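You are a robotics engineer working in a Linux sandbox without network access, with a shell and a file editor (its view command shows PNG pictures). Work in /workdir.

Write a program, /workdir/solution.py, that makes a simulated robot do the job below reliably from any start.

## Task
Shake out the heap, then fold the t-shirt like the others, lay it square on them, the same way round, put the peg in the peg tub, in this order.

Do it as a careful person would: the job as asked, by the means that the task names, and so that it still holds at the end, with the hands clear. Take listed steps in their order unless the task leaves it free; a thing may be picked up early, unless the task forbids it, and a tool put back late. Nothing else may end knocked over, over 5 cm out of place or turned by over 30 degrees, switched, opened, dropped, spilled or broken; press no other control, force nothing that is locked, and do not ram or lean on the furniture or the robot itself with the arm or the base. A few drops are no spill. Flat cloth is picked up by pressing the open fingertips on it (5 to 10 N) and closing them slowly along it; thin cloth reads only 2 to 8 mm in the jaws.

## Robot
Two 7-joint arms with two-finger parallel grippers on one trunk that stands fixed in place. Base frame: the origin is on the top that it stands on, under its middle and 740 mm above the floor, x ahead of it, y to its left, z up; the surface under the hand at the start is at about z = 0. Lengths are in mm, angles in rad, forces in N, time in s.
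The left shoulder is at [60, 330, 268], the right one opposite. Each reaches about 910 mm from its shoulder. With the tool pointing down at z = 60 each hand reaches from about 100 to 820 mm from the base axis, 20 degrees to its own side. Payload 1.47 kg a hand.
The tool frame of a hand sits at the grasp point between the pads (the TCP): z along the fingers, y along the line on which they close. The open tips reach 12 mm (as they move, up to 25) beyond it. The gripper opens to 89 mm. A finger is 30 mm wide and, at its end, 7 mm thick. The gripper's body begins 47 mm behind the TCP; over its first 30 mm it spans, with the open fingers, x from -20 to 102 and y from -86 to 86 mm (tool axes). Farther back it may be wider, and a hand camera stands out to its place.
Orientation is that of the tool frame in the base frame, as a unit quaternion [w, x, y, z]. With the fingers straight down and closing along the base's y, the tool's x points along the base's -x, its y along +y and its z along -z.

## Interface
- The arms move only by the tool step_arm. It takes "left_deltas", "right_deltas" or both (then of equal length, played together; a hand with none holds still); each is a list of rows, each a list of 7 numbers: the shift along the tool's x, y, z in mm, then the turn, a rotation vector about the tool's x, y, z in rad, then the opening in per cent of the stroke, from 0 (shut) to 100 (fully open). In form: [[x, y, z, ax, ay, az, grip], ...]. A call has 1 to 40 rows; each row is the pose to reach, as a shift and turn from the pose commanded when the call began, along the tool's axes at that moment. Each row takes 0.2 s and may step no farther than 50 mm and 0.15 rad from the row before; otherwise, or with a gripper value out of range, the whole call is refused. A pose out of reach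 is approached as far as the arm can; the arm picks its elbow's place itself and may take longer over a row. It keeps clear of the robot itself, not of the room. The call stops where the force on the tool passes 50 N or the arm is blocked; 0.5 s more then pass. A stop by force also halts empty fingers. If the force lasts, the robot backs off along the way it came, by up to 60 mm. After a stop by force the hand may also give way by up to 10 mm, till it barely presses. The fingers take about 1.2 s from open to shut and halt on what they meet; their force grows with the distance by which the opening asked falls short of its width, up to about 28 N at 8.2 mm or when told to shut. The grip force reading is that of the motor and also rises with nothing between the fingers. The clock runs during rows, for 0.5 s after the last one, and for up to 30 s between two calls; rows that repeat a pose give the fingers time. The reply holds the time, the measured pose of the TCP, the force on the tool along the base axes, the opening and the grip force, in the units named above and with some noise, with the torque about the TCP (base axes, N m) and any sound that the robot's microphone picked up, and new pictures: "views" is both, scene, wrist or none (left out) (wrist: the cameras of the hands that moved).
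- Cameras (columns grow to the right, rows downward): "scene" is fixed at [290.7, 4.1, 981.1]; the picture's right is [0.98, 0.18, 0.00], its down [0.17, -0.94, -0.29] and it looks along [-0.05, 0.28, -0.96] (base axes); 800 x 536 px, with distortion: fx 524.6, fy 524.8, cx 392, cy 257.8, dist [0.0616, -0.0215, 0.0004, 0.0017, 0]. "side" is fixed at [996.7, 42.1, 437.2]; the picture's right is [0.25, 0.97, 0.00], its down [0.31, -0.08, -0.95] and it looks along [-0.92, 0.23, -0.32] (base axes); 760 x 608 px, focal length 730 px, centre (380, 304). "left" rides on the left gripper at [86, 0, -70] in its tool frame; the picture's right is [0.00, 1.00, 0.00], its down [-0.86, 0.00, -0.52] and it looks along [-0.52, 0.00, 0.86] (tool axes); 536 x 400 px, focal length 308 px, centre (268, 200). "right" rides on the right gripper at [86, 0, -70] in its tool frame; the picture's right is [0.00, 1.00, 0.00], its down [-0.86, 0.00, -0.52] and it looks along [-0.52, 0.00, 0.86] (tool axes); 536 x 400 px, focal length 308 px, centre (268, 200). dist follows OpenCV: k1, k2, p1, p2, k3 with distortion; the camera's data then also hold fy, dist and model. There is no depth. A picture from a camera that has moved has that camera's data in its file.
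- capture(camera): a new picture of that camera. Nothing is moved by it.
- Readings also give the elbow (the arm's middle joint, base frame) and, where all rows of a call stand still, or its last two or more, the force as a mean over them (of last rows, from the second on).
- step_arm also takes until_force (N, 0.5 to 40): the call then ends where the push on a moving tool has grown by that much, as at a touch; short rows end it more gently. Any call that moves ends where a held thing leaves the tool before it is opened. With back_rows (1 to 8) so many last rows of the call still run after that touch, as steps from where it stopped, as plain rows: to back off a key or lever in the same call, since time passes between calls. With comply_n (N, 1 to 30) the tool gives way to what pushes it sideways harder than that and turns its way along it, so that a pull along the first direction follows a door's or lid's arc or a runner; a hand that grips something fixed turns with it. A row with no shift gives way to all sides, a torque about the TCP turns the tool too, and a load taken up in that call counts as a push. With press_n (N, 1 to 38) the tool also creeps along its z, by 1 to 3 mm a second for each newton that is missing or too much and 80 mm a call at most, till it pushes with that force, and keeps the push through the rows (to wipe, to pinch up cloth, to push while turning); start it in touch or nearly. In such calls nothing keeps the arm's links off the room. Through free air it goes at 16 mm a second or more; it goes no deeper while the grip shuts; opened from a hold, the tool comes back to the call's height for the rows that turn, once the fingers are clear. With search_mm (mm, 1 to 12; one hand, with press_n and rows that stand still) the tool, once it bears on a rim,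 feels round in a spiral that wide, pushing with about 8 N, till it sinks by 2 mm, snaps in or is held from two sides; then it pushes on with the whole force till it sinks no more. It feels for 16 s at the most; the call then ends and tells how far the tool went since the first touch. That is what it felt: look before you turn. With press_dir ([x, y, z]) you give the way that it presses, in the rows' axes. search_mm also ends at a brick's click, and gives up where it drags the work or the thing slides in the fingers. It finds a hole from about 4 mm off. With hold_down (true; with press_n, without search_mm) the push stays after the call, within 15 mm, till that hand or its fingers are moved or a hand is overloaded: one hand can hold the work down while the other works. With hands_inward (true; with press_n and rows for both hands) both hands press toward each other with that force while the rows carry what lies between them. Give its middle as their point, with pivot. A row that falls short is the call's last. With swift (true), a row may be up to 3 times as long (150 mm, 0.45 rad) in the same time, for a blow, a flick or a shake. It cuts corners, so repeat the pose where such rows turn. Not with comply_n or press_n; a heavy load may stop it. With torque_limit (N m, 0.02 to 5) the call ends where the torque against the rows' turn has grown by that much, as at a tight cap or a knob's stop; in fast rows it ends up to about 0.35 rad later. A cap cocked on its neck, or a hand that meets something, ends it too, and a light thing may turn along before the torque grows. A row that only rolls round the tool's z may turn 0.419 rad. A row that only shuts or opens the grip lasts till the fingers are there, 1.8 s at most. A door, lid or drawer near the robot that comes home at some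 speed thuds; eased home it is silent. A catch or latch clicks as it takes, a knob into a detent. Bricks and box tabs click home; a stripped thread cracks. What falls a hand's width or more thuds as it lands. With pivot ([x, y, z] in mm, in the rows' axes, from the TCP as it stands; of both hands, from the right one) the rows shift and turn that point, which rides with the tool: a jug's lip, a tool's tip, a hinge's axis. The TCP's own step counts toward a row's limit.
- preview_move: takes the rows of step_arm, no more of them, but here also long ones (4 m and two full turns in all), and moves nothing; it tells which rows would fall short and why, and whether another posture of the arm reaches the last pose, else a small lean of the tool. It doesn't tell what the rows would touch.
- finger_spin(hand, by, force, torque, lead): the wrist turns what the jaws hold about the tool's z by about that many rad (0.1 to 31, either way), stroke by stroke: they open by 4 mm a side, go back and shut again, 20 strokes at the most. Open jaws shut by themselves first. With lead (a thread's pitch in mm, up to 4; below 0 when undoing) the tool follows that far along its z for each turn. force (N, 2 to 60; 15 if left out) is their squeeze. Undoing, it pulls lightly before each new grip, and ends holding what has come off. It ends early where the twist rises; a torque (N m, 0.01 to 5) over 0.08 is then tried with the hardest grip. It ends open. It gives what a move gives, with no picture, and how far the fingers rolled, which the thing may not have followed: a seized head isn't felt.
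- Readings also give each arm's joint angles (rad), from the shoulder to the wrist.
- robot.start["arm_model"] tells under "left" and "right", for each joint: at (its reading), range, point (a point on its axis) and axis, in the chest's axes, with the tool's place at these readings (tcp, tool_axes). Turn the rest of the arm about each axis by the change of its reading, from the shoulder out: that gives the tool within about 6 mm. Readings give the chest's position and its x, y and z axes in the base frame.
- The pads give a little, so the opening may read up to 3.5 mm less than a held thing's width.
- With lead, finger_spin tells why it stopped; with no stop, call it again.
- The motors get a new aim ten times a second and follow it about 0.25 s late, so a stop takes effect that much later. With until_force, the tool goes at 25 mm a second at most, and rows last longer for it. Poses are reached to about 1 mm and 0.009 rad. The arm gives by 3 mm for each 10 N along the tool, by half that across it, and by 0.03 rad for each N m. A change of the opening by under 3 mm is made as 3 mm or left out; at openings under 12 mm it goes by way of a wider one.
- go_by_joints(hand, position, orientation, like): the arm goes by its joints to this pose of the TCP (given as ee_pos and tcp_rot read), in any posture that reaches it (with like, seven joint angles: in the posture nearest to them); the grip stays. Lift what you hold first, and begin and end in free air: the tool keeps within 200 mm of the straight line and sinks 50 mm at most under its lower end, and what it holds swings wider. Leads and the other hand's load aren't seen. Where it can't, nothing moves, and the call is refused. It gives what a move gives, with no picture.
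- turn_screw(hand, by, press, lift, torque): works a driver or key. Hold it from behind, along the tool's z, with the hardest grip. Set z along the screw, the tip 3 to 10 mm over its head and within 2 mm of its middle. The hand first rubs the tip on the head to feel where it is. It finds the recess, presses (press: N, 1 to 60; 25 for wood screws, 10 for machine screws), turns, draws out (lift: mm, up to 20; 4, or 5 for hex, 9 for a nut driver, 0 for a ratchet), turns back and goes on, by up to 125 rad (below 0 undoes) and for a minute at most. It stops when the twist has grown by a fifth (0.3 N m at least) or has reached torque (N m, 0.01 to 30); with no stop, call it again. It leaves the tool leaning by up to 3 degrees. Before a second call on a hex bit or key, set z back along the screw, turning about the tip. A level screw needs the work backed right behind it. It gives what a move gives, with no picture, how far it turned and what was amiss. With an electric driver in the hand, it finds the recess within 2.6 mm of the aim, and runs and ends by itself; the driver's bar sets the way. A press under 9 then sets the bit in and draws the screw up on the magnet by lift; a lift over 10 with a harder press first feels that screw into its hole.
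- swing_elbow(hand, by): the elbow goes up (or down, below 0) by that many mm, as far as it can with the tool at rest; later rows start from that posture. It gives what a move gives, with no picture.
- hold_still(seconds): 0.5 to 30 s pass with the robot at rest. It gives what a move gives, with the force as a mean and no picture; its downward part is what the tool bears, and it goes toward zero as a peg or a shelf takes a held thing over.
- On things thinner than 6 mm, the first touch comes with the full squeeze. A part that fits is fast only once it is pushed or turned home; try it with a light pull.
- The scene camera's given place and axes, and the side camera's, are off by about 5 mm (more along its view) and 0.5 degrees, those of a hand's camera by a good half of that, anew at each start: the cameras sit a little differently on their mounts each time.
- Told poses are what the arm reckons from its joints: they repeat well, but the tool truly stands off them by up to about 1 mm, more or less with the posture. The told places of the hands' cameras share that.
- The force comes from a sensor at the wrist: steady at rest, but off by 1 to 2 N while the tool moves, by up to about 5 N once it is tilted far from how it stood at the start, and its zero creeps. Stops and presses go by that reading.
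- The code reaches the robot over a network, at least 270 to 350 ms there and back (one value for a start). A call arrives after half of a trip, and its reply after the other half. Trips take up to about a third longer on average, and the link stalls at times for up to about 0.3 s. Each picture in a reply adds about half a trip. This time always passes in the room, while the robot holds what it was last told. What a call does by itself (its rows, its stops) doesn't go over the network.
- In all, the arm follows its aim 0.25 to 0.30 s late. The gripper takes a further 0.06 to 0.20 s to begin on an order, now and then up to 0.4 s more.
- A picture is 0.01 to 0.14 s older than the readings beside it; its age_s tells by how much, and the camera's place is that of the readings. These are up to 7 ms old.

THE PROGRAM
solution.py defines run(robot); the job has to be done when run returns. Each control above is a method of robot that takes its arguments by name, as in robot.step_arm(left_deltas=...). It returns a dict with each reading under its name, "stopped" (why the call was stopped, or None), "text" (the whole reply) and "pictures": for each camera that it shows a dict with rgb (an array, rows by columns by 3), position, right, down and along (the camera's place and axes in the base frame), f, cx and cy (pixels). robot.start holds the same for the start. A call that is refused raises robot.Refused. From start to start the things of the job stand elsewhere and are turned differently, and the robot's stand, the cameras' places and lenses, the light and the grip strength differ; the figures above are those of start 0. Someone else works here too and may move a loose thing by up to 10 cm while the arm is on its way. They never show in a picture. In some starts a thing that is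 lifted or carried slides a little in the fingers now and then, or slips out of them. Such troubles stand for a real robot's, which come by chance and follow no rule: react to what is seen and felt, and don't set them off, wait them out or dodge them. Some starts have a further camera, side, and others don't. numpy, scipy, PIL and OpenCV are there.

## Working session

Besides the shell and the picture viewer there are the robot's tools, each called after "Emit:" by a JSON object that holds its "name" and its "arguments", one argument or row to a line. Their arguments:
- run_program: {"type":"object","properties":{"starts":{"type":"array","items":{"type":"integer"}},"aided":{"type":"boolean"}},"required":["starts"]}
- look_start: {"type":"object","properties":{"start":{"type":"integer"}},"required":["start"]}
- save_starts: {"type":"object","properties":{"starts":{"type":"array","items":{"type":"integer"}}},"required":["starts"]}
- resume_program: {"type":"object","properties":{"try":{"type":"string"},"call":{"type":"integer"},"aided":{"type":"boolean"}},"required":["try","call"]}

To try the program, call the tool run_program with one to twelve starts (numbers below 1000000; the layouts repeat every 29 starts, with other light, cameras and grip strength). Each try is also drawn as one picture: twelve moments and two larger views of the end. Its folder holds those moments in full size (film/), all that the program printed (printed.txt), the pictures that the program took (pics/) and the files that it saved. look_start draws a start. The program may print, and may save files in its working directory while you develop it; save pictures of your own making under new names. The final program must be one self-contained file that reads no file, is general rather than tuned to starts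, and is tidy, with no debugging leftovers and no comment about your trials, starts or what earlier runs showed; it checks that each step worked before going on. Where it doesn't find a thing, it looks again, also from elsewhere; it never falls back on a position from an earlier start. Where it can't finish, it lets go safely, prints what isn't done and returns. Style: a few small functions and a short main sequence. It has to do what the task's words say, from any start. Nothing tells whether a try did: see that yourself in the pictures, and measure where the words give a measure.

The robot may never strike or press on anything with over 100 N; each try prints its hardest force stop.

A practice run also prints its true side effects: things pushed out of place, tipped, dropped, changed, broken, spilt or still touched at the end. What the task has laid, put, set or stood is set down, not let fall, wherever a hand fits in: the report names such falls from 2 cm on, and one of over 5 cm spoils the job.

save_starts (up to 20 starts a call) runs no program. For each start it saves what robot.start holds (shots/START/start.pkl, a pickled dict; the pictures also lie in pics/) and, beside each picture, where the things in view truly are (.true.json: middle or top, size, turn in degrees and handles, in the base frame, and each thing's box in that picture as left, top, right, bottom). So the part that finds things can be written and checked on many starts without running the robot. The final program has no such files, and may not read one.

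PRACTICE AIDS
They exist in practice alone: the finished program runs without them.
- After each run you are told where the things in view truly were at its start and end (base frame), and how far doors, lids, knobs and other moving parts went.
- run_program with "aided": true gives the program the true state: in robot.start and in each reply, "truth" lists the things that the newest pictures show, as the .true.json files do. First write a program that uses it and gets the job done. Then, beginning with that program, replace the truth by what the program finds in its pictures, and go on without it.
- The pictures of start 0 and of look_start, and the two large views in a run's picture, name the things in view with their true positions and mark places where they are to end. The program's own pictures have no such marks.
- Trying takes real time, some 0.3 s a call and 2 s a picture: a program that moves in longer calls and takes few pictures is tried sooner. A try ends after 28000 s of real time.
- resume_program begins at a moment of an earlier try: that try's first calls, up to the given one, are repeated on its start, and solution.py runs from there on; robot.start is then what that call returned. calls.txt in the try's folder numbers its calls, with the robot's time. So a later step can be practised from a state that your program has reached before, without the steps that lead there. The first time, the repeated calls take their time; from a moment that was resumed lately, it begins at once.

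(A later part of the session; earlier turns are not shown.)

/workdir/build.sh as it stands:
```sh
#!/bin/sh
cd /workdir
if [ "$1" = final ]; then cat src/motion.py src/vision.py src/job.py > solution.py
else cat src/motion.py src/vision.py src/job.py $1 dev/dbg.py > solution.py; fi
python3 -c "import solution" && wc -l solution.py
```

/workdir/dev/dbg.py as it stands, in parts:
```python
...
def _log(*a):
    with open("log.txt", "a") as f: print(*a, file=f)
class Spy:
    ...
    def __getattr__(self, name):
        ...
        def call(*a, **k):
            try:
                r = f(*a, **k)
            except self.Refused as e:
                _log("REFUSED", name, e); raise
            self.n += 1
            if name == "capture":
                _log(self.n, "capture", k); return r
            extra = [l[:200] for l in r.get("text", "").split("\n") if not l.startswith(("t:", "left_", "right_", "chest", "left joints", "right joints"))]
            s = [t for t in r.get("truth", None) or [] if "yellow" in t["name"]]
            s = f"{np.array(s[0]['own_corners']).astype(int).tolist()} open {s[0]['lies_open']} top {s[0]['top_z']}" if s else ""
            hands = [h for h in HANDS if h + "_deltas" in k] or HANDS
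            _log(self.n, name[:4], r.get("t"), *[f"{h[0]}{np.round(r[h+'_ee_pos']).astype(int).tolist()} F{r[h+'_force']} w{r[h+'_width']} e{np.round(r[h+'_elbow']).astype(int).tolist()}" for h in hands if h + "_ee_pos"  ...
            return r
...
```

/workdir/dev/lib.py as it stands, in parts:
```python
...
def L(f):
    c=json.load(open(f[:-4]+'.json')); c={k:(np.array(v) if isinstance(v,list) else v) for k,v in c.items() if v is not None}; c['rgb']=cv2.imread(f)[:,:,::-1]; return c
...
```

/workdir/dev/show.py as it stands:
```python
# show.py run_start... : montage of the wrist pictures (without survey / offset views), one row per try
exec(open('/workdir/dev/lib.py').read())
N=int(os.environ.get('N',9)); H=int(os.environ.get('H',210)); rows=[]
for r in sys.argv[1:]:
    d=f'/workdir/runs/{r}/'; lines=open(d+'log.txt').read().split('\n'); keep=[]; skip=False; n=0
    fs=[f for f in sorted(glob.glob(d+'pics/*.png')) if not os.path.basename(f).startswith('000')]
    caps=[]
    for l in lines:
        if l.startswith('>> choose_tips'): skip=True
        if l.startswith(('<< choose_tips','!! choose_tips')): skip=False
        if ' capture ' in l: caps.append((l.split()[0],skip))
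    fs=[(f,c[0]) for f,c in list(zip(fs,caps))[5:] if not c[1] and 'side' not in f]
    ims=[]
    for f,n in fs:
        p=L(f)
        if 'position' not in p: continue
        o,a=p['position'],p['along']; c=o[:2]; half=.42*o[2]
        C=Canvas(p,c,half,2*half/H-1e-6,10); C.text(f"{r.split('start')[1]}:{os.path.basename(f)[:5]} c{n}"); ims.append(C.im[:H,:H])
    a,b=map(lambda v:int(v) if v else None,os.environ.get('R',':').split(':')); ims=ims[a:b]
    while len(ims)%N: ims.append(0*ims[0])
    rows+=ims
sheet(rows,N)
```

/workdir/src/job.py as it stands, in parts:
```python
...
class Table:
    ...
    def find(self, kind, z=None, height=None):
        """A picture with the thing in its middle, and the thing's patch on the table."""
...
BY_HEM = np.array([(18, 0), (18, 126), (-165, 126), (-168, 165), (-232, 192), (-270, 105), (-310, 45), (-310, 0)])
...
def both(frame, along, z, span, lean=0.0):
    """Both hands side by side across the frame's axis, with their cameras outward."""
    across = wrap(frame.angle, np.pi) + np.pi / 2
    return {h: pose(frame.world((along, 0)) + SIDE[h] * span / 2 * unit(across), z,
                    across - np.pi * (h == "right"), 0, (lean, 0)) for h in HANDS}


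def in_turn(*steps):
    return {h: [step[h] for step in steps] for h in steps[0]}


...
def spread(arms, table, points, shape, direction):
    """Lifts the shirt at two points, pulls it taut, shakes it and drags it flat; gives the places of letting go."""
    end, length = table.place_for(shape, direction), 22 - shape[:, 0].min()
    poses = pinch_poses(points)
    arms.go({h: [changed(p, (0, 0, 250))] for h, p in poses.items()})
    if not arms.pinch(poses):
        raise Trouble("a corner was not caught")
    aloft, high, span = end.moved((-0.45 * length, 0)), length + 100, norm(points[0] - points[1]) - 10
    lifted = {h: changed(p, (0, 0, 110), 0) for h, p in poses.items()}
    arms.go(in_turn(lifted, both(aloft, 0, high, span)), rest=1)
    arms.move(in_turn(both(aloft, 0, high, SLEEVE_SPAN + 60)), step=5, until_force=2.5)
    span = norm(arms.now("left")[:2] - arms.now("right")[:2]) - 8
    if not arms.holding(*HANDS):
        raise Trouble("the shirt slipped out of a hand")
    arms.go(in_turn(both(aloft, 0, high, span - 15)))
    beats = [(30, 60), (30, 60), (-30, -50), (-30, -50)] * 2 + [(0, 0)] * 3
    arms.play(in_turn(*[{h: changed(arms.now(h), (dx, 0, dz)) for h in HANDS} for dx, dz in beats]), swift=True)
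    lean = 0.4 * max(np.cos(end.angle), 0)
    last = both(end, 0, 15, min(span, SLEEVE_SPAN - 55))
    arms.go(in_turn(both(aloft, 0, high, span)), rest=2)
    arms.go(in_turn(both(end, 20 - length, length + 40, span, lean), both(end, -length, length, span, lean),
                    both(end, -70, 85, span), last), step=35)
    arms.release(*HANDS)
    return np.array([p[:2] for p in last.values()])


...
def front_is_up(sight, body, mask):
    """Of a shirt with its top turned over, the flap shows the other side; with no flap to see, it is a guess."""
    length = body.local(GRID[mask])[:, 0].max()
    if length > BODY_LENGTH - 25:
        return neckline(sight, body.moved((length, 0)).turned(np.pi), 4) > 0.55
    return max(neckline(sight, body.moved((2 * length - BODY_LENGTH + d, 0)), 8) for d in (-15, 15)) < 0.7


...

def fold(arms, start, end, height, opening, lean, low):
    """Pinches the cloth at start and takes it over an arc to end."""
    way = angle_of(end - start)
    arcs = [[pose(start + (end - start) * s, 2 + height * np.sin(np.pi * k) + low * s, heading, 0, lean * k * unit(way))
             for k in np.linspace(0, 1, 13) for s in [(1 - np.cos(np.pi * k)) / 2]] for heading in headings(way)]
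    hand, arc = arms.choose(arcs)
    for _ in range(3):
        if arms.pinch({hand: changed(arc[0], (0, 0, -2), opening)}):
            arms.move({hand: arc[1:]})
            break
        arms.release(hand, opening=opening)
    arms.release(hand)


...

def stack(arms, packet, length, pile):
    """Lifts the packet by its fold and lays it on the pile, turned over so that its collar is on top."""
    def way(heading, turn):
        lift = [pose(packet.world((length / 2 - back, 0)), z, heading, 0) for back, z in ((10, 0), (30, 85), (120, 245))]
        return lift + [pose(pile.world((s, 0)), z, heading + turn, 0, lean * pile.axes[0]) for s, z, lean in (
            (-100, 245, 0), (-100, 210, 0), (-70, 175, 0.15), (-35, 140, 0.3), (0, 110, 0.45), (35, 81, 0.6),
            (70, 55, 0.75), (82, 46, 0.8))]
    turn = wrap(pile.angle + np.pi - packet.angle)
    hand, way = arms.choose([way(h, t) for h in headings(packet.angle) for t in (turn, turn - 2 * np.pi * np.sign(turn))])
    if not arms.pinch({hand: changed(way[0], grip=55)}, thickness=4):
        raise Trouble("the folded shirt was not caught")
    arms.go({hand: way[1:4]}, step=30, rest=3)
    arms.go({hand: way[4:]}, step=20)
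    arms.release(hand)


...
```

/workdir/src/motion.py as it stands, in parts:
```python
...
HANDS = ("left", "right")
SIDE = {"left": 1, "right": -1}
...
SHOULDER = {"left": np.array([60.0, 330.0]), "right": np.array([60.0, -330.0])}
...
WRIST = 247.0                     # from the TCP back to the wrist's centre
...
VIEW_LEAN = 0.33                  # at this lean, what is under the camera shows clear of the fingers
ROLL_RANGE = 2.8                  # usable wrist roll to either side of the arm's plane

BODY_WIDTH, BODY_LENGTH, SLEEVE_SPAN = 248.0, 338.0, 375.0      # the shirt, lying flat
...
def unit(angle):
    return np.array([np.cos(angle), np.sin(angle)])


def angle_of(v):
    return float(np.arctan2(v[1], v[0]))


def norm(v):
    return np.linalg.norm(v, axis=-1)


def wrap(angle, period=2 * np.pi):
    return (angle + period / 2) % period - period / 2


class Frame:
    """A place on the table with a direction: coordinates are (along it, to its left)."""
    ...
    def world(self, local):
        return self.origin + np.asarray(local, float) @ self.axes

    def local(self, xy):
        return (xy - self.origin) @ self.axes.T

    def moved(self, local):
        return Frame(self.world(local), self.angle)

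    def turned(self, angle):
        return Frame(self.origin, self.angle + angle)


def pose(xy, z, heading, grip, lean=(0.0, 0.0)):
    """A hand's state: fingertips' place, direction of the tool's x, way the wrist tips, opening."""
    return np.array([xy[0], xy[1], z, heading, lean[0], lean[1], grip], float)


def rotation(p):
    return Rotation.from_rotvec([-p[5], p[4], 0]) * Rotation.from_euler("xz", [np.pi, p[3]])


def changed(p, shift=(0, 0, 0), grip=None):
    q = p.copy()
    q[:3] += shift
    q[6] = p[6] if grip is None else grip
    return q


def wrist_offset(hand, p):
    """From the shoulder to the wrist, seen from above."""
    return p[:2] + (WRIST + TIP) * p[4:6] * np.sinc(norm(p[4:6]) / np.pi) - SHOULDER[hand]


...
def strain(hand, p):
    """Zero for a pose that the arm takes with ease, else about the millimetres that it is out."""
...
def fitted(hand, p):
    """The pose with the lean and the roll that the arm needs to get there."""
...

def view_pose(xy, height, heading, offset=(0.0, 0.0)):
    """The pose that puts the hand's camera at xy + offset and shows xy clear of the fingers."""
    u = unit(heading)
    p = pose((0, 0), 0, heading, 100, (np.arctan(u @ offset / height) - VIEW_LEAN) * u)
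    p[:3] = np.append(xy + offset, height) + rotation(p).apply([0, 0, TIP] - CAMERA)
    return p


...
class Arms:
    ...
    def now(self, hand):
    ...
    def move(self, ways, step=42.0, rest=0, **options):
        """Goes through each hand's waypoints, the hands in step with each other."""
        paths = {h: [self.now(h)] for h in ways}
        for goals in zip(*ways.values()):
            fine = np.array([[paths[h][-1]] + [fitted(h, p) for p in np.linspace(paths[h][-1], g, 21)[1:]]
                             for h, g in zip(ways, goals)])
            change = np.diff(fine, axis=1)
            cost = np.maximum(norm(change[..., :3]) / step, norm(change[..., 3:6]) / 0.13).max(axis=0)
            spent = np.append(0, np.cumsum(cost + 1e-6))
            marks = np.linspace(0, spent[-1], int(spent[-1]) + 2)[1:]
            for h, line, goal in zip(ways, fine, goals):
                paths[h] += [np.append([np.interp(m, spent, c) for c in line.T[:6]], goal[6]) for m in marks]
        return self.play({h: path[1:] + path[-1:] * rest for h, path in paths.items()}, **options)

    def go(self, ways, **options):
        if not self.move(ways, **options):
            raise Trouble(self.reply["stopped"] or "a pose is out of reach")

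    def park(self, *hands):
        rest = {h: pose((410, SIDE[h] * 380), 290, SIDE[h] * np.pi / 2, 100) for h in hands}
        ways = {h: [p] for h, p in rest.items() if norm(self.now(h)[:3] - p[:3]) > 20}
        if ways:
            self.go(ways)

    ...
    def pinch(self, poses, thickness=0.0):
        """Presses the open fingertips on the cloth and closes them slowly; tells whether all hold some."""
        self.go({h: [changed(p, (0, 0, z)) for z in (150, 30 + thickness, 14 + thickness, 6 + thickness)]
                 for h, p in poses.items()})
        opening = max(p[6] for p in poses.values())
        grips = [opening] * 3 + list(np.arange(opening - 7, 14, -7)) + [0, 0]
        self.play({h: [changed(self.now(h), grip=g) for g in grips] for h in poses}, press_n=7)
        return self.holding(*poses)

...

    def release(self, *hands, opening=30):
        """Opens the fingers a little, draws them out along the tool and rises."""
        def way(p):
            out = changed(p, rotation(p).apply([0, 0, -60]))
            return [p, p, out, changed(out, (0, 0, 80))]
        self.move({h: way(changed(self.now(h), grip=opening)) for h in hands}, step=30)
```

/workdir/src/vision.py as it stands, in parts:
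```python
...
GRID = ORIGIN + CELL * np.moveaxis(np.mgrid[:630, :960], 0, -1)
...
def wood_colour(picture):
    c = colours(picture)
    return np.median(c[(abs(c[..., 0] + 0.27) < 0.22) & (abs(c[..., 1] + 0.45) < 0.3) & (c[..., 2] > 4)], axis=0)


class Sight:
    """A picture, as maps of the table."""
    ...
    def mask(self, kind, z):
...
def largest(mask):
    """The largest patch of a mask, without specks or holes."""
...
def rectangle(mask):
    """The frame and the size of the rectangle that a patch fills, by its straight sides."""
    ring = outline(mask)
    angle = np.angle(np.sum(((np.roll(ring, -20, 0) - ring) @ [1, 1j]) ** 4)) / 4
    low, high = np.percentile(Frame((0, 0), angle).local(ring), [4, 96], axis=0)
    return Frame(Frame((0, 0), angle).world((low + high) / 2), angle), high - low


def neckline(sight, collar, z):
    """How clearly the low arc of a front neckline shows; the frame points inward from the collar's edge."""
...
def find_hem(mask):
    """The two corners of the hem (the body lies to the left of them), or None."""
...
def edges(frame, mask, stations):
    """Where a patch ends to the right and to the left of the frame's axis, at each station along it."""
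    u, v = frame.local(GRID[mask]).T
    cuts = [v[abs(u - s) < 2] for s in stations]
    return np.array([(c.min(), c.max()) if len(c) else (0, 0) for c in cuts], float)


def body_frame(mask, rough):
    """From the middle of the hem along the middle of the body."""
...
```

View /workdir/v/a.jpg

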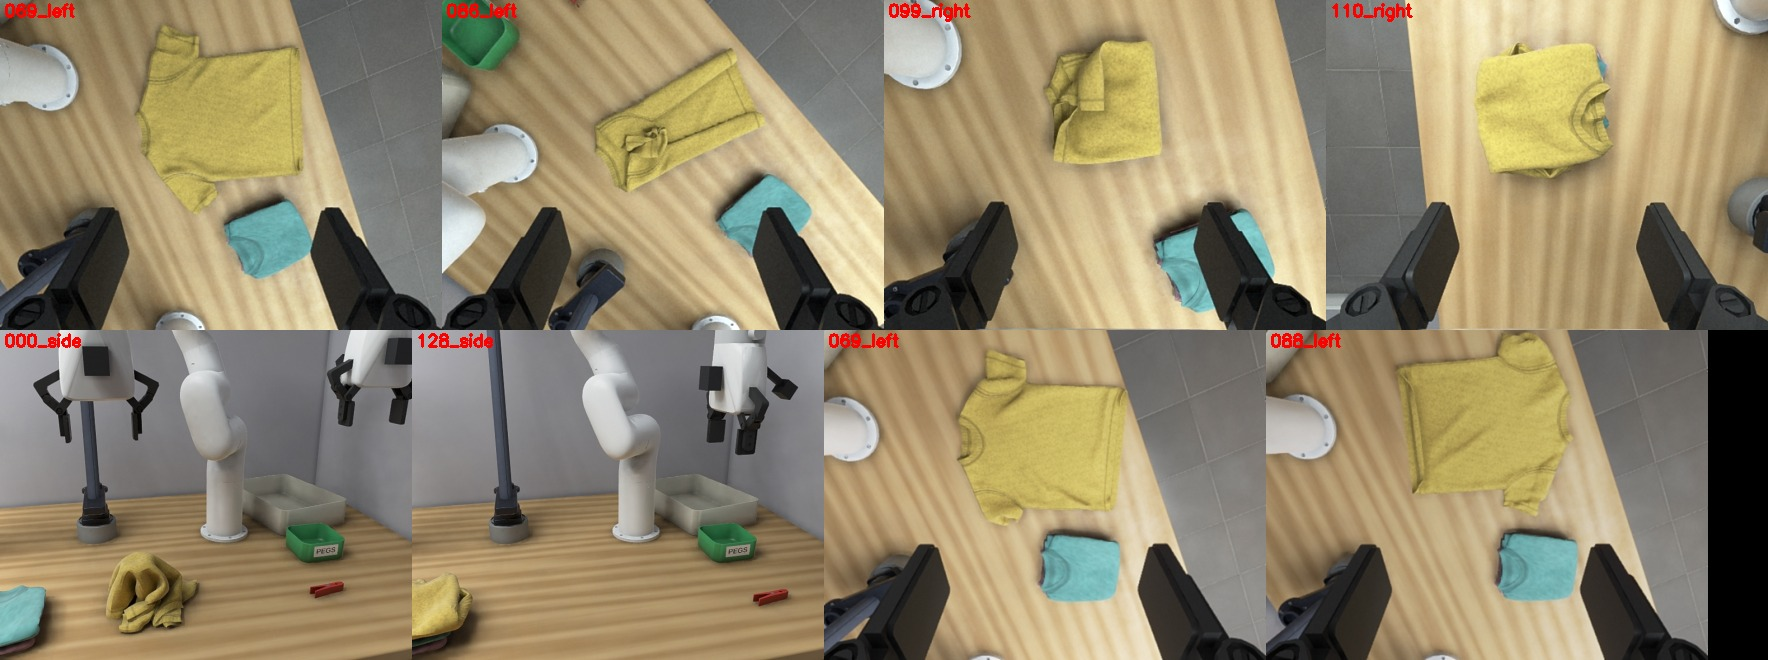

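```bash
cd /workdir && sed -n '48,54p' runs/014_start0/calls.txt | cut -c1-120; grep -n "capture" runs/014_start15/calls.txt | sed -n '12,18p' | cut -c1-80; cat > dev/t6.py <<'E'
exec(open('dev/lib.py').read())
for f,w in (('014_start15/pics/048_left','014_start15/pics/004_left'),('014_start0/pics/049_left','014_start0/pics/004_left'),('014_start6/pics/140_left','014_start6/pics/004_left'),('012_start6/pics/024_right','012_start6/pics/024_right')):
    S=Sight(L(f'runs/{f}.png'),wood_colour(L(f'runs/{w}.png'))); m=largest(S.mask('shirt',3)); h=find_hem(m)
    b=body_frame(m,Frame(h.mean(0),angle_of(h[1]-h[0])+np.pi/2)); l=b.local(GRID[m])[:,0].max()
    print(f,l,2*l-338,[(d,round(neckline(S,b.moved((d,0)),8),2)) for d in range(40,220,25)])
E
python3 dev/t6.py
```

```text
48 130.1 s step_arm
49 130.4 s capture
50 132.6 s step_arm
51 133.0 s capture
52 137.8 s step_arm
53 145.6 s step_arm
54 149.1 s step_arm
36:36 92.1 s capture
49:49 137.8 s capture
51:51 140.8 s capture
64:64 183.3 s capture
66:66 185.5 s capture
72:72 203.5 s capture
78:78 224.9 s capture
014_start15/pics/048_left 240.96569498547927 143.93138997095855 [(40, np.float32(0.57)), (65, np.float32(0.78)), (90, np.float32(0.95)), (115, np.float32(0.13)), (140, np.float32(0.14)), (165, np.float32(0.43)), (190, np.float32(0.3)), (215, np.float32(0.36))]
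014_start0/pics/049_left 221.24741846515215 104.4948369303043 [(40, np.float32(0.24)), (65, np.float32(0.25)), (90, np.float32(0.21)), (115, np.float32(0.21)), (140, np.float32(0.2)), (165, np.float32(0.61)), (190, np.float32(0.61)), (215, np.float32(0.15))]
014_start6/pics/140_left 272.9901301803227 207.9802603606454 [(40, np.float32(0.2)), (65, np.float32(0.15)), (90, np.float32(0.13)), (115, np.float32(0.14)), (140, np.float32(0.36)), (165, np.float32(0.16)), (190, np.float32(0.22)), (215, np.float32(0.42))]
012_start6/pics/024_right 248.19845055305822 158.39690110611645 [(40, np.float32(0.22)), (65, np.float32(0.2)), (90, np.float32(0.83)), (115, np.float32(0.83)), (140, np.float32(1.0)), (165, np.float32(0.69)), (190, np.float32(0.4)), (215, np.float32(0.28))]
```

```bash
cd /workdir && python3 - <<'E'
m=open('/workdir/src/motion.py').read()
m=m.replace('''def view_pose(''','''def fitted_together(poses):
    """Poses for one hand or both, leaning the wrists apart where they would meet."""
    poses = {h: fitted(h, p) for h, p in poses.items()}
    for _ in range(3 * (len(poses) - 1)):
        gap = np.subtract(*[SHOULDER[h] + wrist_offset(h, poses[h]) for h in HANDS])
        push = np.append(np.zeros(4), [*unit(angle_of(gap)), 0]) * max(WRIST_GAP - norm(gap), 0) / (2 * WRIST)
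        poses = {h: fitted(h, poses[h] + SIDE[h] * push) for h in HANDS}
    return poses


def view_pose(''')
m=m.replace('''ROLL_RANGE = 2.8 ''','''WRIST_GAP = 150.0                 # least distance between the two wrists
ROLL_RANGE = 2.8 ''')
m=m.replace('''            fine = np.array([[paths[h][-1]] + [fitted(h, p) for p in np.linspace(paths[h][-1], g, 21)[1:]]
                             for h, g in zip(ways, goals)])
''','''            lines = np.linspace([paths[h][-1] for h in ways], goals, 21)
            fine = np.stack([lines[0]] + [list(fitted_together(dict(zip(ways, ps))).values()) for ps in lines[1:]], 1)
''')
m=m.replace("poses = {h: fitted(h, poses[h] + SIDE[h] * push) for h in HANDS}","poses = {h: fitted(h, p + SIDE[h] * push) for h, p in poses.items()}")
m=m.replace('''    def park(self''','''    def can_reach(self, ways):
        steps = [fitted_together(dict(zip(ways, goals))) for goals in zip(*ways.values())]
        rows = {h + "_deltas": self.rows(h, [step[h] for step in steps]) for h in ways}
        text = self.robot.preview_move(**rows)["text"]
        return "short by" not in text

    def park(self''')
m=m.replace("for z in (150, 30 + thickness","for z in (130, 30 + thickness")
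m=m[:m.index('    def release(')]+'''    def release(self, *hands, opening=30, sweep=(0, 0, 0)):
        """Opens the fingers a little, strokes the cloth's end flat by sweep and takes the hands up."""
        def way(p):
            swept = changed(p, sweep)
            out = changed(swept, rotation(p).apply([0, 0, -50]))
            return [p, p, swept, out, changed(out, (0, 0, 80))]
        self.move({h: way(changed(self.now(h), grip=opening)) for h in hands}, step=25)
'''
open('/workdir/src/motion.py','w').write(m)

s=open('/workdir/src/job.py').read()
s=s.replace("    arms.go({h: [changed(p, (0, 0, 250))] for h, p in poses.items()})\n","    arms.go({h: [changed(p, (0, 0, 170))] for h, p in poses.items()})\n")
s=s.replace('''    arms.move(in_turn(both(aloft, 0, high, SLEEVE_SPAN + 60)), step=5, until_force=2.5)
    span = norm(arms.now("left")[:2] - arms.now("right")[:2]) - 8
''','''    arms.move(in_turn(both(aloft, 0, high, SLEEVE_SPAN)), step=4, until_force=1.6)
    span = norm(arms.now("left")[:2] - arms.now("right")[:2]) - 6
''')
s=s.replace("    arms.release(*HANDS)\n    return np.array","    arms.release(*HANDS, sweep=(*35 * end.axes[0], -7) if shape is BY_HEM else (0, 0, 0))\n    return np.array")
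s=s.replace("    return max(neckline(sight, body.moved((2 * length - BODY_LENGTH + d, 0)), 8) for d in (-15, 15)) < 0.7","    return not any(neckline(sight, body.moved((u, 0)), 8) > 0.8 for u in np.arange(60, length - 80, 25))")
a=s.index('def fold(arms'); b=s.index('def stack(')
s=s[:a]+'''def arc(hand, start, end, other, height, low):
    """The poses that take pinched cloth over from start to end, with the camera away from the other hand."""
    way, plane = Frame(start, angle_of(end - start)), angle_of(start - SHOULDER[hand])
    heading = plane + wrap(way.angle - np.sign(way.local(other)[1]) * np.pi / 2 - plane)
    return [pose(start + (end - start) * s, height * np.sin(np.pi * k) + low * s, heading, 0, 0.5 * k * way.axes[0])
            for k in np.linspace(0, 1, 13) for s in [(1 - np.cos(np.pi * k)) / 2]]


def fold(arms, starts, ends, heights, low, opening):
    """Pinches the cloth at two places and takes both over an arc."""
    options = [{h: arc(h, starts[i], ends[i], starts[1 - i], heights[i], low) for h, i in zip(HANDS, order)}
               for order in ((0, 1), (1, 0))]
    options.sort(key=lambda arcs: sum(strain(h, way[k]) + 0.1 * norm(way[k][:2] - SHOULDER[h]) for h, way in arcs.items() for k in (0, -1)))
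    arms.park(*HANDS)
    for arcs in options:
        arms.can_reach({h: [changed(way[0], (0, 0, 130)), *way[::3]] for h, way in arcs.items()})
    arcs = options[0]
    for _ in range(3):
        if arms.pinch({h: changed(way[0], grip=opening) for h, way in arcs.items()}):
            arms.move({h: way[1:] for h, way in arcs.items()})
            break
        arms.release(*HANDS, opening=opening)
    arms.release(*HANDS, sweep=(*25 * unit(angle_of(ends[0] - starts[0])), 0))


def fold_shirt(arms, table, body, mask, width):
    """Folds both sides in and the hem up to the collar; gives the packet's frame, pointing to its fold."""
    for side in (1, -1):
        u, v = body.local(GRID[mask]).T * [[1], [side]]
        cuff = v > v.max() - 50
        starts = np.array([(u[cuff].mean(), v[cuff].mean()), (20, v[abs(u - 20) < 8].max() - 10)])
        ends = starts * [1, -1] + [0, width + 10]
        fold(arms, body.world(starts * [1, side]), body.world(ends * [1, side]), (60, 24), 10, 36)
        sight, mask = table.find("shirt", z=8)
    body = body_frame(mask, body)
    length = body.local(GRID[mask])[:, 0].max()
    v = edges(body, mask, [20])[0] + [20, -20]
    fold(arms, body.world([(16, v[0]), (16, v[1])]), body.world([(length - 31, v[0]), (length - 31, v[1])]), (130, 130), 20, 45)
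    sight, mask = table.find("shirt", z=25, height=400)
    frame, size = rectangle(mask)
    turns = int(np.round(wrap(body.angle + np.pi - frame.angle) / (np.pi / 2)))
    return frame.turned(turns * np.pi / 2), np.roll(size, turns)


'''+s[b:]
open('/workdir/src/job.py','w').write(s)
d=open('/workdir/dev/dbg.py').read()
d=d.replace('''            self.n += 1
''','''            if name == "preview_move":
                _log("PREVIEW", r["text"][:400].replace("\\n", " | ")); return r
            self.n += 1
''')
open('/workdir/dev/dbg.py','w').write(d)
E
./build.sh
```

```text
747 solution.py
```

Emit:
{"name": "run_program", "arguments": {
  "starts": [0,4,15,12,23,6],
  "aided": true
}}

```text
start 0: the program ran to its end; ended at 230 s after 80 calls; force stops 1, the hardest at 56 N; side effects: none; picture: runs/015_start0/film.png
truly, at the start (base frame, mm): yellow t-shirt middle [342.0, 98.0, 32.0], its own corners (two of the hem, then the upper outer ends) [[287.0, 62.0, 2.0], [326.0, 77.0, 2.0], [421.0, 48.0, 4.0], [306.0, 190.0, 1.0]], the middle of its top edge [422.0, 143.0, 9.0], 25% lying open; peg middle [388.0, 448.0, 8.0], turned -173.0 degrees; peg tub top [217.0, 509.0, 4.0], turned 90.0 degrees; folded teal t-shirt middle [354.0, -163.0, 30.0], turned 96.0 degrees; folded pink t-shirt middle [344.0, -171.0, 10.0], turned 94.0 degrees; peg tub middle [217.0, 509.0, 25.0], turned 90.0 degrees
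truly, at the end (base frame, mm): yellow t-shirt middle [349.0, 109.0, 8.0], its own corners (two of the hem, then the upper outer ends) [[516.0, 69.0, 16.0], [495.0, 36.0, 11.0], [268.0, 128.0, 14.0], [263.0, 121.0, 25.0]], the middle of its top edge [200.0, 163.0, 2.0], 49% lying open; peg middle [388.0, 448.0, 8.0], turned -173.0 degrees; folded teal t-shirt middle [354.0, -163.0, 30.0], turned 96.0 degrees; folded pink t-shirt middle [344.0, -171.0, 10.0], turned 94.0 degrees
CRASH tion.py", line 183, in go
    raise Trouble(self.reply["stopped"] or "a pose is out of reach")
<run_path>.Trouble: stopped in row 25 (left hand): the force on the tool passed its limit at 56 N (the readings are from after the stop) (hand on the other arm); the commanded pose is now the measured one

start 4: the program ran to its end; ended at 252 s after 84 calls; force stops 1, the hardest at 52 N; side effects: none; picture: runs/015_start4/film.png
truly, at the start (base frame, mm): yellow t-shirt middle [292.0, 148.0, 32.0], its own corners (two of the hem, then the upper outer ends) [[237.0, 112.0, 2.0], [276.0, 127.0, 2.0], [371.0, 98.0, 4.0], [256.0, 240.0, 1.0]], the middle of its top edge [372.0, 193.0, 9.0], 25% lying open; peg middle [384.0, 469.0, 8.0], turned 72.0 degrees; peg tub top [189.0, 532.0, 4.0], turned 90.0 degrees; folded teal t-shirt middle [283.0, -124.0, 30.0], turned 59.0 degrees; folded pink t-shirt middle [275.0, -123.0, 10.0], turned 57.0 degrees; peg tub middle [189.0, 532.0, 25.0], turned 90.0 degrees
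truly, at the end (base frame, mm): yellow t-shirt middle [331.0, 207.0, 9.0], its own corners (two of the hem, then the upper outer ends) [[506.0, 214.0, 17.0], [502.0, 161.0, 10.0], [268.0, 198.0, 13.0], [263.0, 197.0, 32.0]], the middle of its top edge [174.0, 221.0, 2.0], 50% lying open; peg middle [384.0, 469.0, 8.0], turned 72.0 degrees; peg tub top [189.0, 532.0, 4.0], turned 90.0 degrees; folded teal t-shirt middle [283.0, -124.0, 30.0], turned 59.0 degrees; folded pink t-shirt middle [275.0, -123.0, 10.0], turned 57.0 degrees
CRASH tion.py", line 183, in go
    raise Trouble(self.reply["stopped"] or "a pose is out of reach")
<run_path>.Trouble: stopped in row 25 (left hand): the force on the tool passed its limit at 52 N (the readings are from after the stop) (hand on the other arm); the commanded pose is now the measured one

start 15: the program ran to its end; ended at 215 s after 73 calls; force stops 0; side effects: none; picture: runs/015_start15/film.png
truly, at the start (base frame, mm): yellow t-shirt middle [378.0, 172.0, 32.0], its own corners (two of the hem, then the upper outer ends) [[433.0, 208.0, 2.0], [394.0, 193.0, 2.0], [299.0, 221.0, 4.0], [414.0, 80.0, 1.0]], the middle of its top edge [298.0, 127.0, 9.0], 25% lying open; peg middle [521.0, 507.0, 8.0], turned 63.0 degrees; peg tub top [395.0, 536.0, 4.0], turned 175.0 degrees; peg tub middle [395.0, 536.0, 25.0], turned 175.0 degrees; folded teal t-shirt middle [388.0, -134.0, 30.0], turned 66.0 degrees; folded pink t-shirt middle [380.0, -131.0, 10.0], turned 63.0 degrees; washing basket middle [132.0, 583.0, 38.0], turned 21.0 degrees
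truly, at the end (base frame, mm): yellow t-shirt middle [415.0, 180.0, 9.0], its own corners (two of the hem, then the upper outer ends) [[218.0, 136.0, 7.0], [271.0, 273.0, 23.0], [461.0, 254.0, 1.0], [430.0, 30.0, 2.0]], the middle of its top edge [577.0, 162.0, 2.0], 67% lying open; peg middle [521.0, 507.0, 8.0], turned 63.0 degrees; peg tub top [395.0, 536.0, 4.0], turned 175.0 degrees; folded teal t-shirt middle [388.0, -134.0, 30.0], turned 66.0 degrees; folded pink t-shirt middle [380.0, -131.0, 10.0], turned 63.0 degrees; peg tub middle [395.0, 536.0, 25.0], turned 175.0 degrees; washing basket middle [132.0, 583.0, 38.0], turned 21.0 degrees
CRASH line 205, in choose
    self.park(OTHER[hand])
    ~~~~~~~~~^^^^^^^^^^^^^
  File "solution.py", line 195, in park
    self.go(ways)
    ~~~~~~~^^^^^^
  File "solution.py", line 183, in go
    raise Trouble(self.reply["stopped"] or "a pose is out of reach")
<run_path>.Trouble: a pose is out of reach

start 12: the program ran to its end; ended at 244 s after 84 calls; force stops 0; side effects: none; picture: runs/015_start12/film.png
truly, at the start (base frame, mm): yellow t-shirt middle [428.0, 22.0, 32.0], its own corners (two of the hem, then the upper outer ends) [[483.0, 58.0, 2.0], [444.0, 43.0, 2.0], [349.0, 71.0, 4.0], [464.0, -70.0, 1.0]], the middle of its top edge [348.0, -23.0, 9.0], 25% lying open; peg middle [557.0, 339.0, 8.0], turned -150.0 degrees; peg tub top [431.0, 300.0, 4.0], turned 75.0 degrees; peg tub middle [431.0, 300.0, 25.0], turned 75.0 degrees; washing basket middle [197.0, 538.0, 38.0], turned -11.0 degrees
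truly, at the end (base frame, mm): yellow t-shirt middle [348.0, -27.0, 7.0], its own corners (two of the hem, then the upper outer ends) [[180.0, -139.0, 2.0], [183.0, 10.0, 15.0], [343.0, 85.0, 3.0], [415.0, -138.0, 1.0]], the middle of its top edge [508.0, 0.0, 4.0], 74% lying open; peg middle [557.0, 339.0, 8.0], turned -150.0 degrees; peg tub top [431.0, 300.0, 4.0], turned 75.0 degrees; folded teal t-shirt middle [489.0, -303.0, 30.0], turned 113.0 degrees; folded pink t-shirt middle [483.0, -315.0, 10.0], turned 110.0 degrees; peg tub middle [431.0, 300.0, 25.0], turned 75.0 degrees
CRASH line 205, in choose
    self.park(OTHER[hand])
    ~~~~~~~~~^^^^^^^^^^^^^
  File "solution.py", line 195, in park
    self.go(ways)
    ~~~~~~~^^^^^^
  File "solution.py", line 183, in go
    raise Trouble(self.reply["stopped"] or "a pose is out of reach")
<run_path>.Trouble: a pose is out of reach

start 23: the program ran to its end; ended at 293 s after 98 calls; force stops 0; side effects: none; picture: runs/015_start23/film.png
truly, at the start (base frame, mm): yellow t-shirt middle [392.0, 148.0, 32.0], its own corners (two of the hem, then the upper outer ends) [[337.0, 112.0, 2.0], [376.0, 127.0, 2.0], [471.0, 98.0, 4.0], [356.0, 240.0, 1.0]], the middle of its top edge [472.0, 193.0, 9.0], 25% lying open; peg middle [481.0, 534.0, 8.0], turned 50.0 degrees; peg tub top [325.0, 501.0, 4.0], turned 88.0 degrees; peg tub middle [325.0, 501.0, 25.0], turned 88.0 degrees; folded teal t-shirt middle [417.0, -110.0, 30.0], turned 94.0 degrees; folded pink t-shirt middle [407.0, -116.0, 10.0], turned 91.0 degrees
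truly, at the end (base frame, mm): yellow t-shirt middle [415.0, 185.0, 8.0], its own corners (two of the hem, then the upper outer ends) [[605.0, 232.0, 11.0], [560.0, 87.0, 15.0], [373.0, 81.0, 4.0], [385.0, 373.0, 10.0]], the middle of its top edge [256.0, 214.0, 2.0], 73% lying open; peg middle [481.0, 534.0, 8.0], turned 50.0 degrees; peg tub top [325.0, 501.0, 4.0], turned 88.0 degrees; folded teal t-shirt middle [417.0, -110.0, 30.0], turned 94.0 degrees; folded pink t-shirt middle [407.0, -116.0, 10.0], turned 91.0 degrees; peg tub middle [325.0, 501.0, 25.0], turned 88.0 degrees
again: a corner was not caught
CRASH line 205, in choose
    self.park(OTHER[hand])
    ~~~~~~~~~^^^^^^^^^^^^^
  File "solution.py", line 195, in park
    self.go(ways)
    ~~~~~~~^^^^^^
  File "solution.py", line 183, in go
    raise Trouble(self.reply["stopped"] or "a pose is out of reach")
<run_path>.Trouble: a pose is out of reach

start 6: the program ran to its end; ended at 330 s after 114 calls; force stops 0; side effects: none; picture: runs/015_start6/film.png
truly, at the start (base frame, mm): yellow t-shirt middle [328.0, 122.0, 32.0], its own corners (two of the hem, then the upper outer ends) [[383.0, 158.0, 2.0], [344.0, 143.0, 2.0], [249.0, 171.0, 4.0], [364.0, 30.0, 1.0]], the middle of its top edge [248.0, 77.0, 9.0], 25% lying open; peg middle [480.0, 417.0, 8.0], turned -108.0 degrees; peg tub top [285.0, 461.0, 4.0], turned 66.0 degrees; peg tub middle [285.0, 461.0, 25.0], turned 66.0 degrees; folded teal t-shirt middle [333.0, -168.0, 30.0], turned 54.0 degrees; folded pink t-shirt middle [325.0, -170.0, 10.0], turned 52.0 degrees
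truly, at the end (base frame, mm): yellow t-shirt middle [344.0, -178.0, 53.0], its own corners (two of the hem, then the upper outer ends) [[264.0, -187.0, 49.0], [322.0, -91.0, 42.0], [257.0, -92.0, 11.0], [386.0, -282.0, 57.0]], the middle of its top edge [278.0, -154.0, 42.0], 32% lying open; peg middle [285.0, 461.0, 12.0], turned -113.0 degrees; peg tub top [285.0, 461.0, 4.0], turned 66.0 degrees; peg tub middle [285.0, 461.0, 25.0], turned 66.0 degrees; folded teal t-shirt middle [335.0, -170.0, 30.0], turned 54.0 degrees; folded pink t-shirt middle [327.0, -171.0, 10.0], turned 52.0 degrees
```

```bash
cd /workdir; for s in 0 15 23; do echo "--- $s"; awk '/>> fold_shirt/{c++} c==1' runs/015_start$s/log.txt | grep -vE "capture|^ |^Trace|<<" | sed -E 's/ \[\[.*open/ open/; s/F\[[^]]*\] //g; s/chest.*//' | cut -c1-330 | head -26; done; R=-7: N=7 H=260 python3 dev/show.py 015_start{0,4,15,12,23,6}
```

```text
--- 0
>> fold_shirt (,,F(515,64,161),mask94743,163)
>> fold (,[[233.2, -22.1], [456.8, -42.8]],[[289.3, 141.6], [478.6, 20.8]],(60,24),10,36)
52 step 138.5 l[411, 379, 316] w88.9 e[-10, 319, 557]  open 0.99 top 19.0
PREVIEW right hand would fall short: row 1, 2, 3, 4, 5, 6 (row 1: the arm would meet the robot's body; short by 85.0 mm and 0.384 rad; another posture of the arm reaches the last pose)
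PREVIEW left hand would fall short: row 1, 2, 6 (row 1: the arm would meet the robot's body; short by 13.0 mm and 0.035 rad; another posture of the arm reaches the last pose)
53 step 148.7 l[459, -41, 30] w32.4 e[232, 231, 490] r[234, -23, 30] w32.4 e[95, -273, 558]  open 0.99 top 19.0
54 step 156.7 l[461, -42, 27] w3.1 e[233, 230, 489] r[235, -21, 27] w2.7 e[98, -270, 557]  open 0.96 top 19.0
55 step 160.1 l[480, 32, 28] w2.7 e[262, 341, 486] r[291, 152, 28] w2.7 e[188, -102, 410]  open 0.75 top 31.0
56 step 164.5 l[496, 78, 152] w26.9 e[222, 435, 495] r[306, 195, 152] w26.9 e[177, -103, 421]  open 0.75 top 34.0
57 step 168.6 l[411, 382, 314] w88.5 e[-10, 442, 535]  open 0.75 top 34.0
58 step 171.6 r[384, 86, 445] w88.9 e[125, -272, 553]  open 0.75 top 34.0
60 step 174.3 r[376, 123, 445] w88.9 e[113, -271, 555]  open 0.75 top 34.0
>> fold (,[[356.3, 311.4], [538.9, 196.9]],[[294.1, 130.0], [508.6, 108.5]],(60,24),10,36)
62 step 180.8 r[410, -380, 316] w88.9 e[-15, -343, 556]  open 0.75 top 34.0
PREVIEW left hand would fall short: row 5, 6 (row 5: the arm would meet the other arm; short by 26.0 mm and 0.105 rad; another posture of the arm reaches the last pose) | right hand would fall short: row 1, 2, 3, 4, 5, 6 (row 1: the arm would meet the robot's body; short by 226.0 mm and 0.611 rad; another posture of the arm reac
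PREVIEW left hand would fall short: row 6 (row 6: joint 3, 7 at its end (1 is at the shoulder); short by 54.0 mm and 0.175 rad; another posture of the arm reaches the last pose)
63 step 190.5 l[538, 196, 30] w32.0 e[253, 425, 473] r[356, 310, 31] w32.0 e[209, -94, 371]  open 0.75 top 34.0
64 step 199.0 l[539, 195, 27] w2.7 e[256, 424, 472] r[357, 312, 27] w2.7 e[209, -93, 368]  open 0.74 top 34.0
65 step 202.3 l[504, 99, 29] w2.7 e[279, 297, 467] r[289, 117, 30] w2.7 e[160, -206, 520]  open 0.47 top 34.0
66 step 206.0 l[488, 52, 153] w26.9 e[241, 288, 501] r[273, 71, 152] w26.9 e[150, -371, 549]  open 0.49 top 33.0
67 step 210.1 l[409, 380, 315] w88.9 e[2, 252, 549]  open 0.49 top 33.0
68 step 213.4 r[376, 122, 446] w88.9 e[158, -299, 547]  open 0.49 top 33.0
70 step 215.8 r[363, 46, 445] w88.9 e[22, -260, 555]  open 0.49 top 33.0
== body_frame F(518,56,162)
>> fold (,[[516.8, 105.2], [488.2, 17.4]],[[239.2, 195.4], [210.6, 107.6]],(130,130),20,45)
72 step 222.3 r[411, -380, 315] w88.9 e[62, -145, 501]  open 0.49 top 33.0
--- 15
>> fold_shirt (,,F(257,246,-16),mask92441,163)
>> fold (,[[471.6, 318.7], [310.9, 356.6]],[[447.0, 235.3], [291.4, 290.9]],(60,24),10,36)
65 step 185.3 l[410, 380, 315] w88.8 e[-4, 279, 554]  open 0.94 top 28.0
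PREVIEW left hand would fall short: row 5, 6 (row 5: the arm would meet the other arm; short by 5.0 mm and 0.017 rad; another posture of the arm reaches the last pose) | right hand would fall short: row 1, 2, 3, 4, 5, 6 (row 1: the arm would meet the robot's body; short by 246.0 mm and 0.593 rad; another posture of the arm reach
PREVIEW every row is in reach
66 step 196.8 l[471, 318, 32] w31.7 e[168, 440, 523] r[311, 353, 34] w31.7 e[174, -76, 373]  open 0.94 top 28.0
67 step 204.9 l[473, 317, 27] w2.6 e[172, 443, 520] r[312, 357, 28] w2.6 e[175, -74, 366]  open 0.91 top 27.0
68 step 208.3 l[442, 224, 30] w2.6 e[217, 366, 518] r[288, 279, 30] w2.6 e[166, -132, 463]  open 0.73 top 41.0
69 step 212.2 l[428, 177, 154] w26.7 e[90, 287, 561] r[274, 232, 152] w26.7 e[134, -219, 534]  open 0.67 top 44.0
70 step 213.9 r[280, 202, 160] w88.8 e[122, -239, 545] ['right hand out of reach, approached as far as the arm can: row 2 (row 2: the arm would meet the other arm; short by 6.0 mm and 0.035 rad)'] open 0.67 top 44.0
!! fold_shirt a pose is out of reach
<run_path>.Trouble: a pose is out of reach

--- 23
>> fold_shirt (,,F(558,115,161),mask89640,163)
>> fold (,[[356.4, 49.3], [501.4, 9.4]],[[381.7, 124.8], [521.5, 69.3]],(60,24),10,36)
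90 step 262.6 l[409, 380, 316] w88.9 e[-12, 319, 557]  open 0.93 top 28.0
PREVIEW right hand would fall short: row 1, 2, 3, 4, 5, 6 (row 1: the arm would meet the robot's body; short by 91.0 mm and 0.384 rad; another posture of the arm reaches the last pose)
PREVIEW every row is in reach
91 step 273.4 l[501, 9, 32] w31.6 e[275, 301, 472] r[357, 48, 30] w31.6 e[128, -188, 521]  open 0.93 top 28.0
92 step 281.5 l[504, 9, 27] w3.1 e[278, 299, 469] r[358, 49, 27] w2.7 e[130, -187, 519]  open 0.9 top 27.0
93 step 286.7 l[523, 80, 28] w2.3 e[285, 513, 200] r[384, 135, 28] w2.7 e[186, -81, 371]  open 0.78 top 32.0
94 step 290.6 l[538, 127, 151] w26.5 e[281, 530, 270] r[397, 177, 152] w26.9 e[168, -102, 426]  open 0.73 top 41.0
95 step 292.9 l[489, 227, 218] w88.9 e[211, 575, 343] ['left hand out of reach, approached as far as the arm can: row 7 (row 7: the arm would meet the other arm; short by 14.0 mm and 0.087 rad)'] open 0.73 top 41.0
!! fold_shirt a pose is out of reach
<run_path>.Trouble: a pose is out of reach
```

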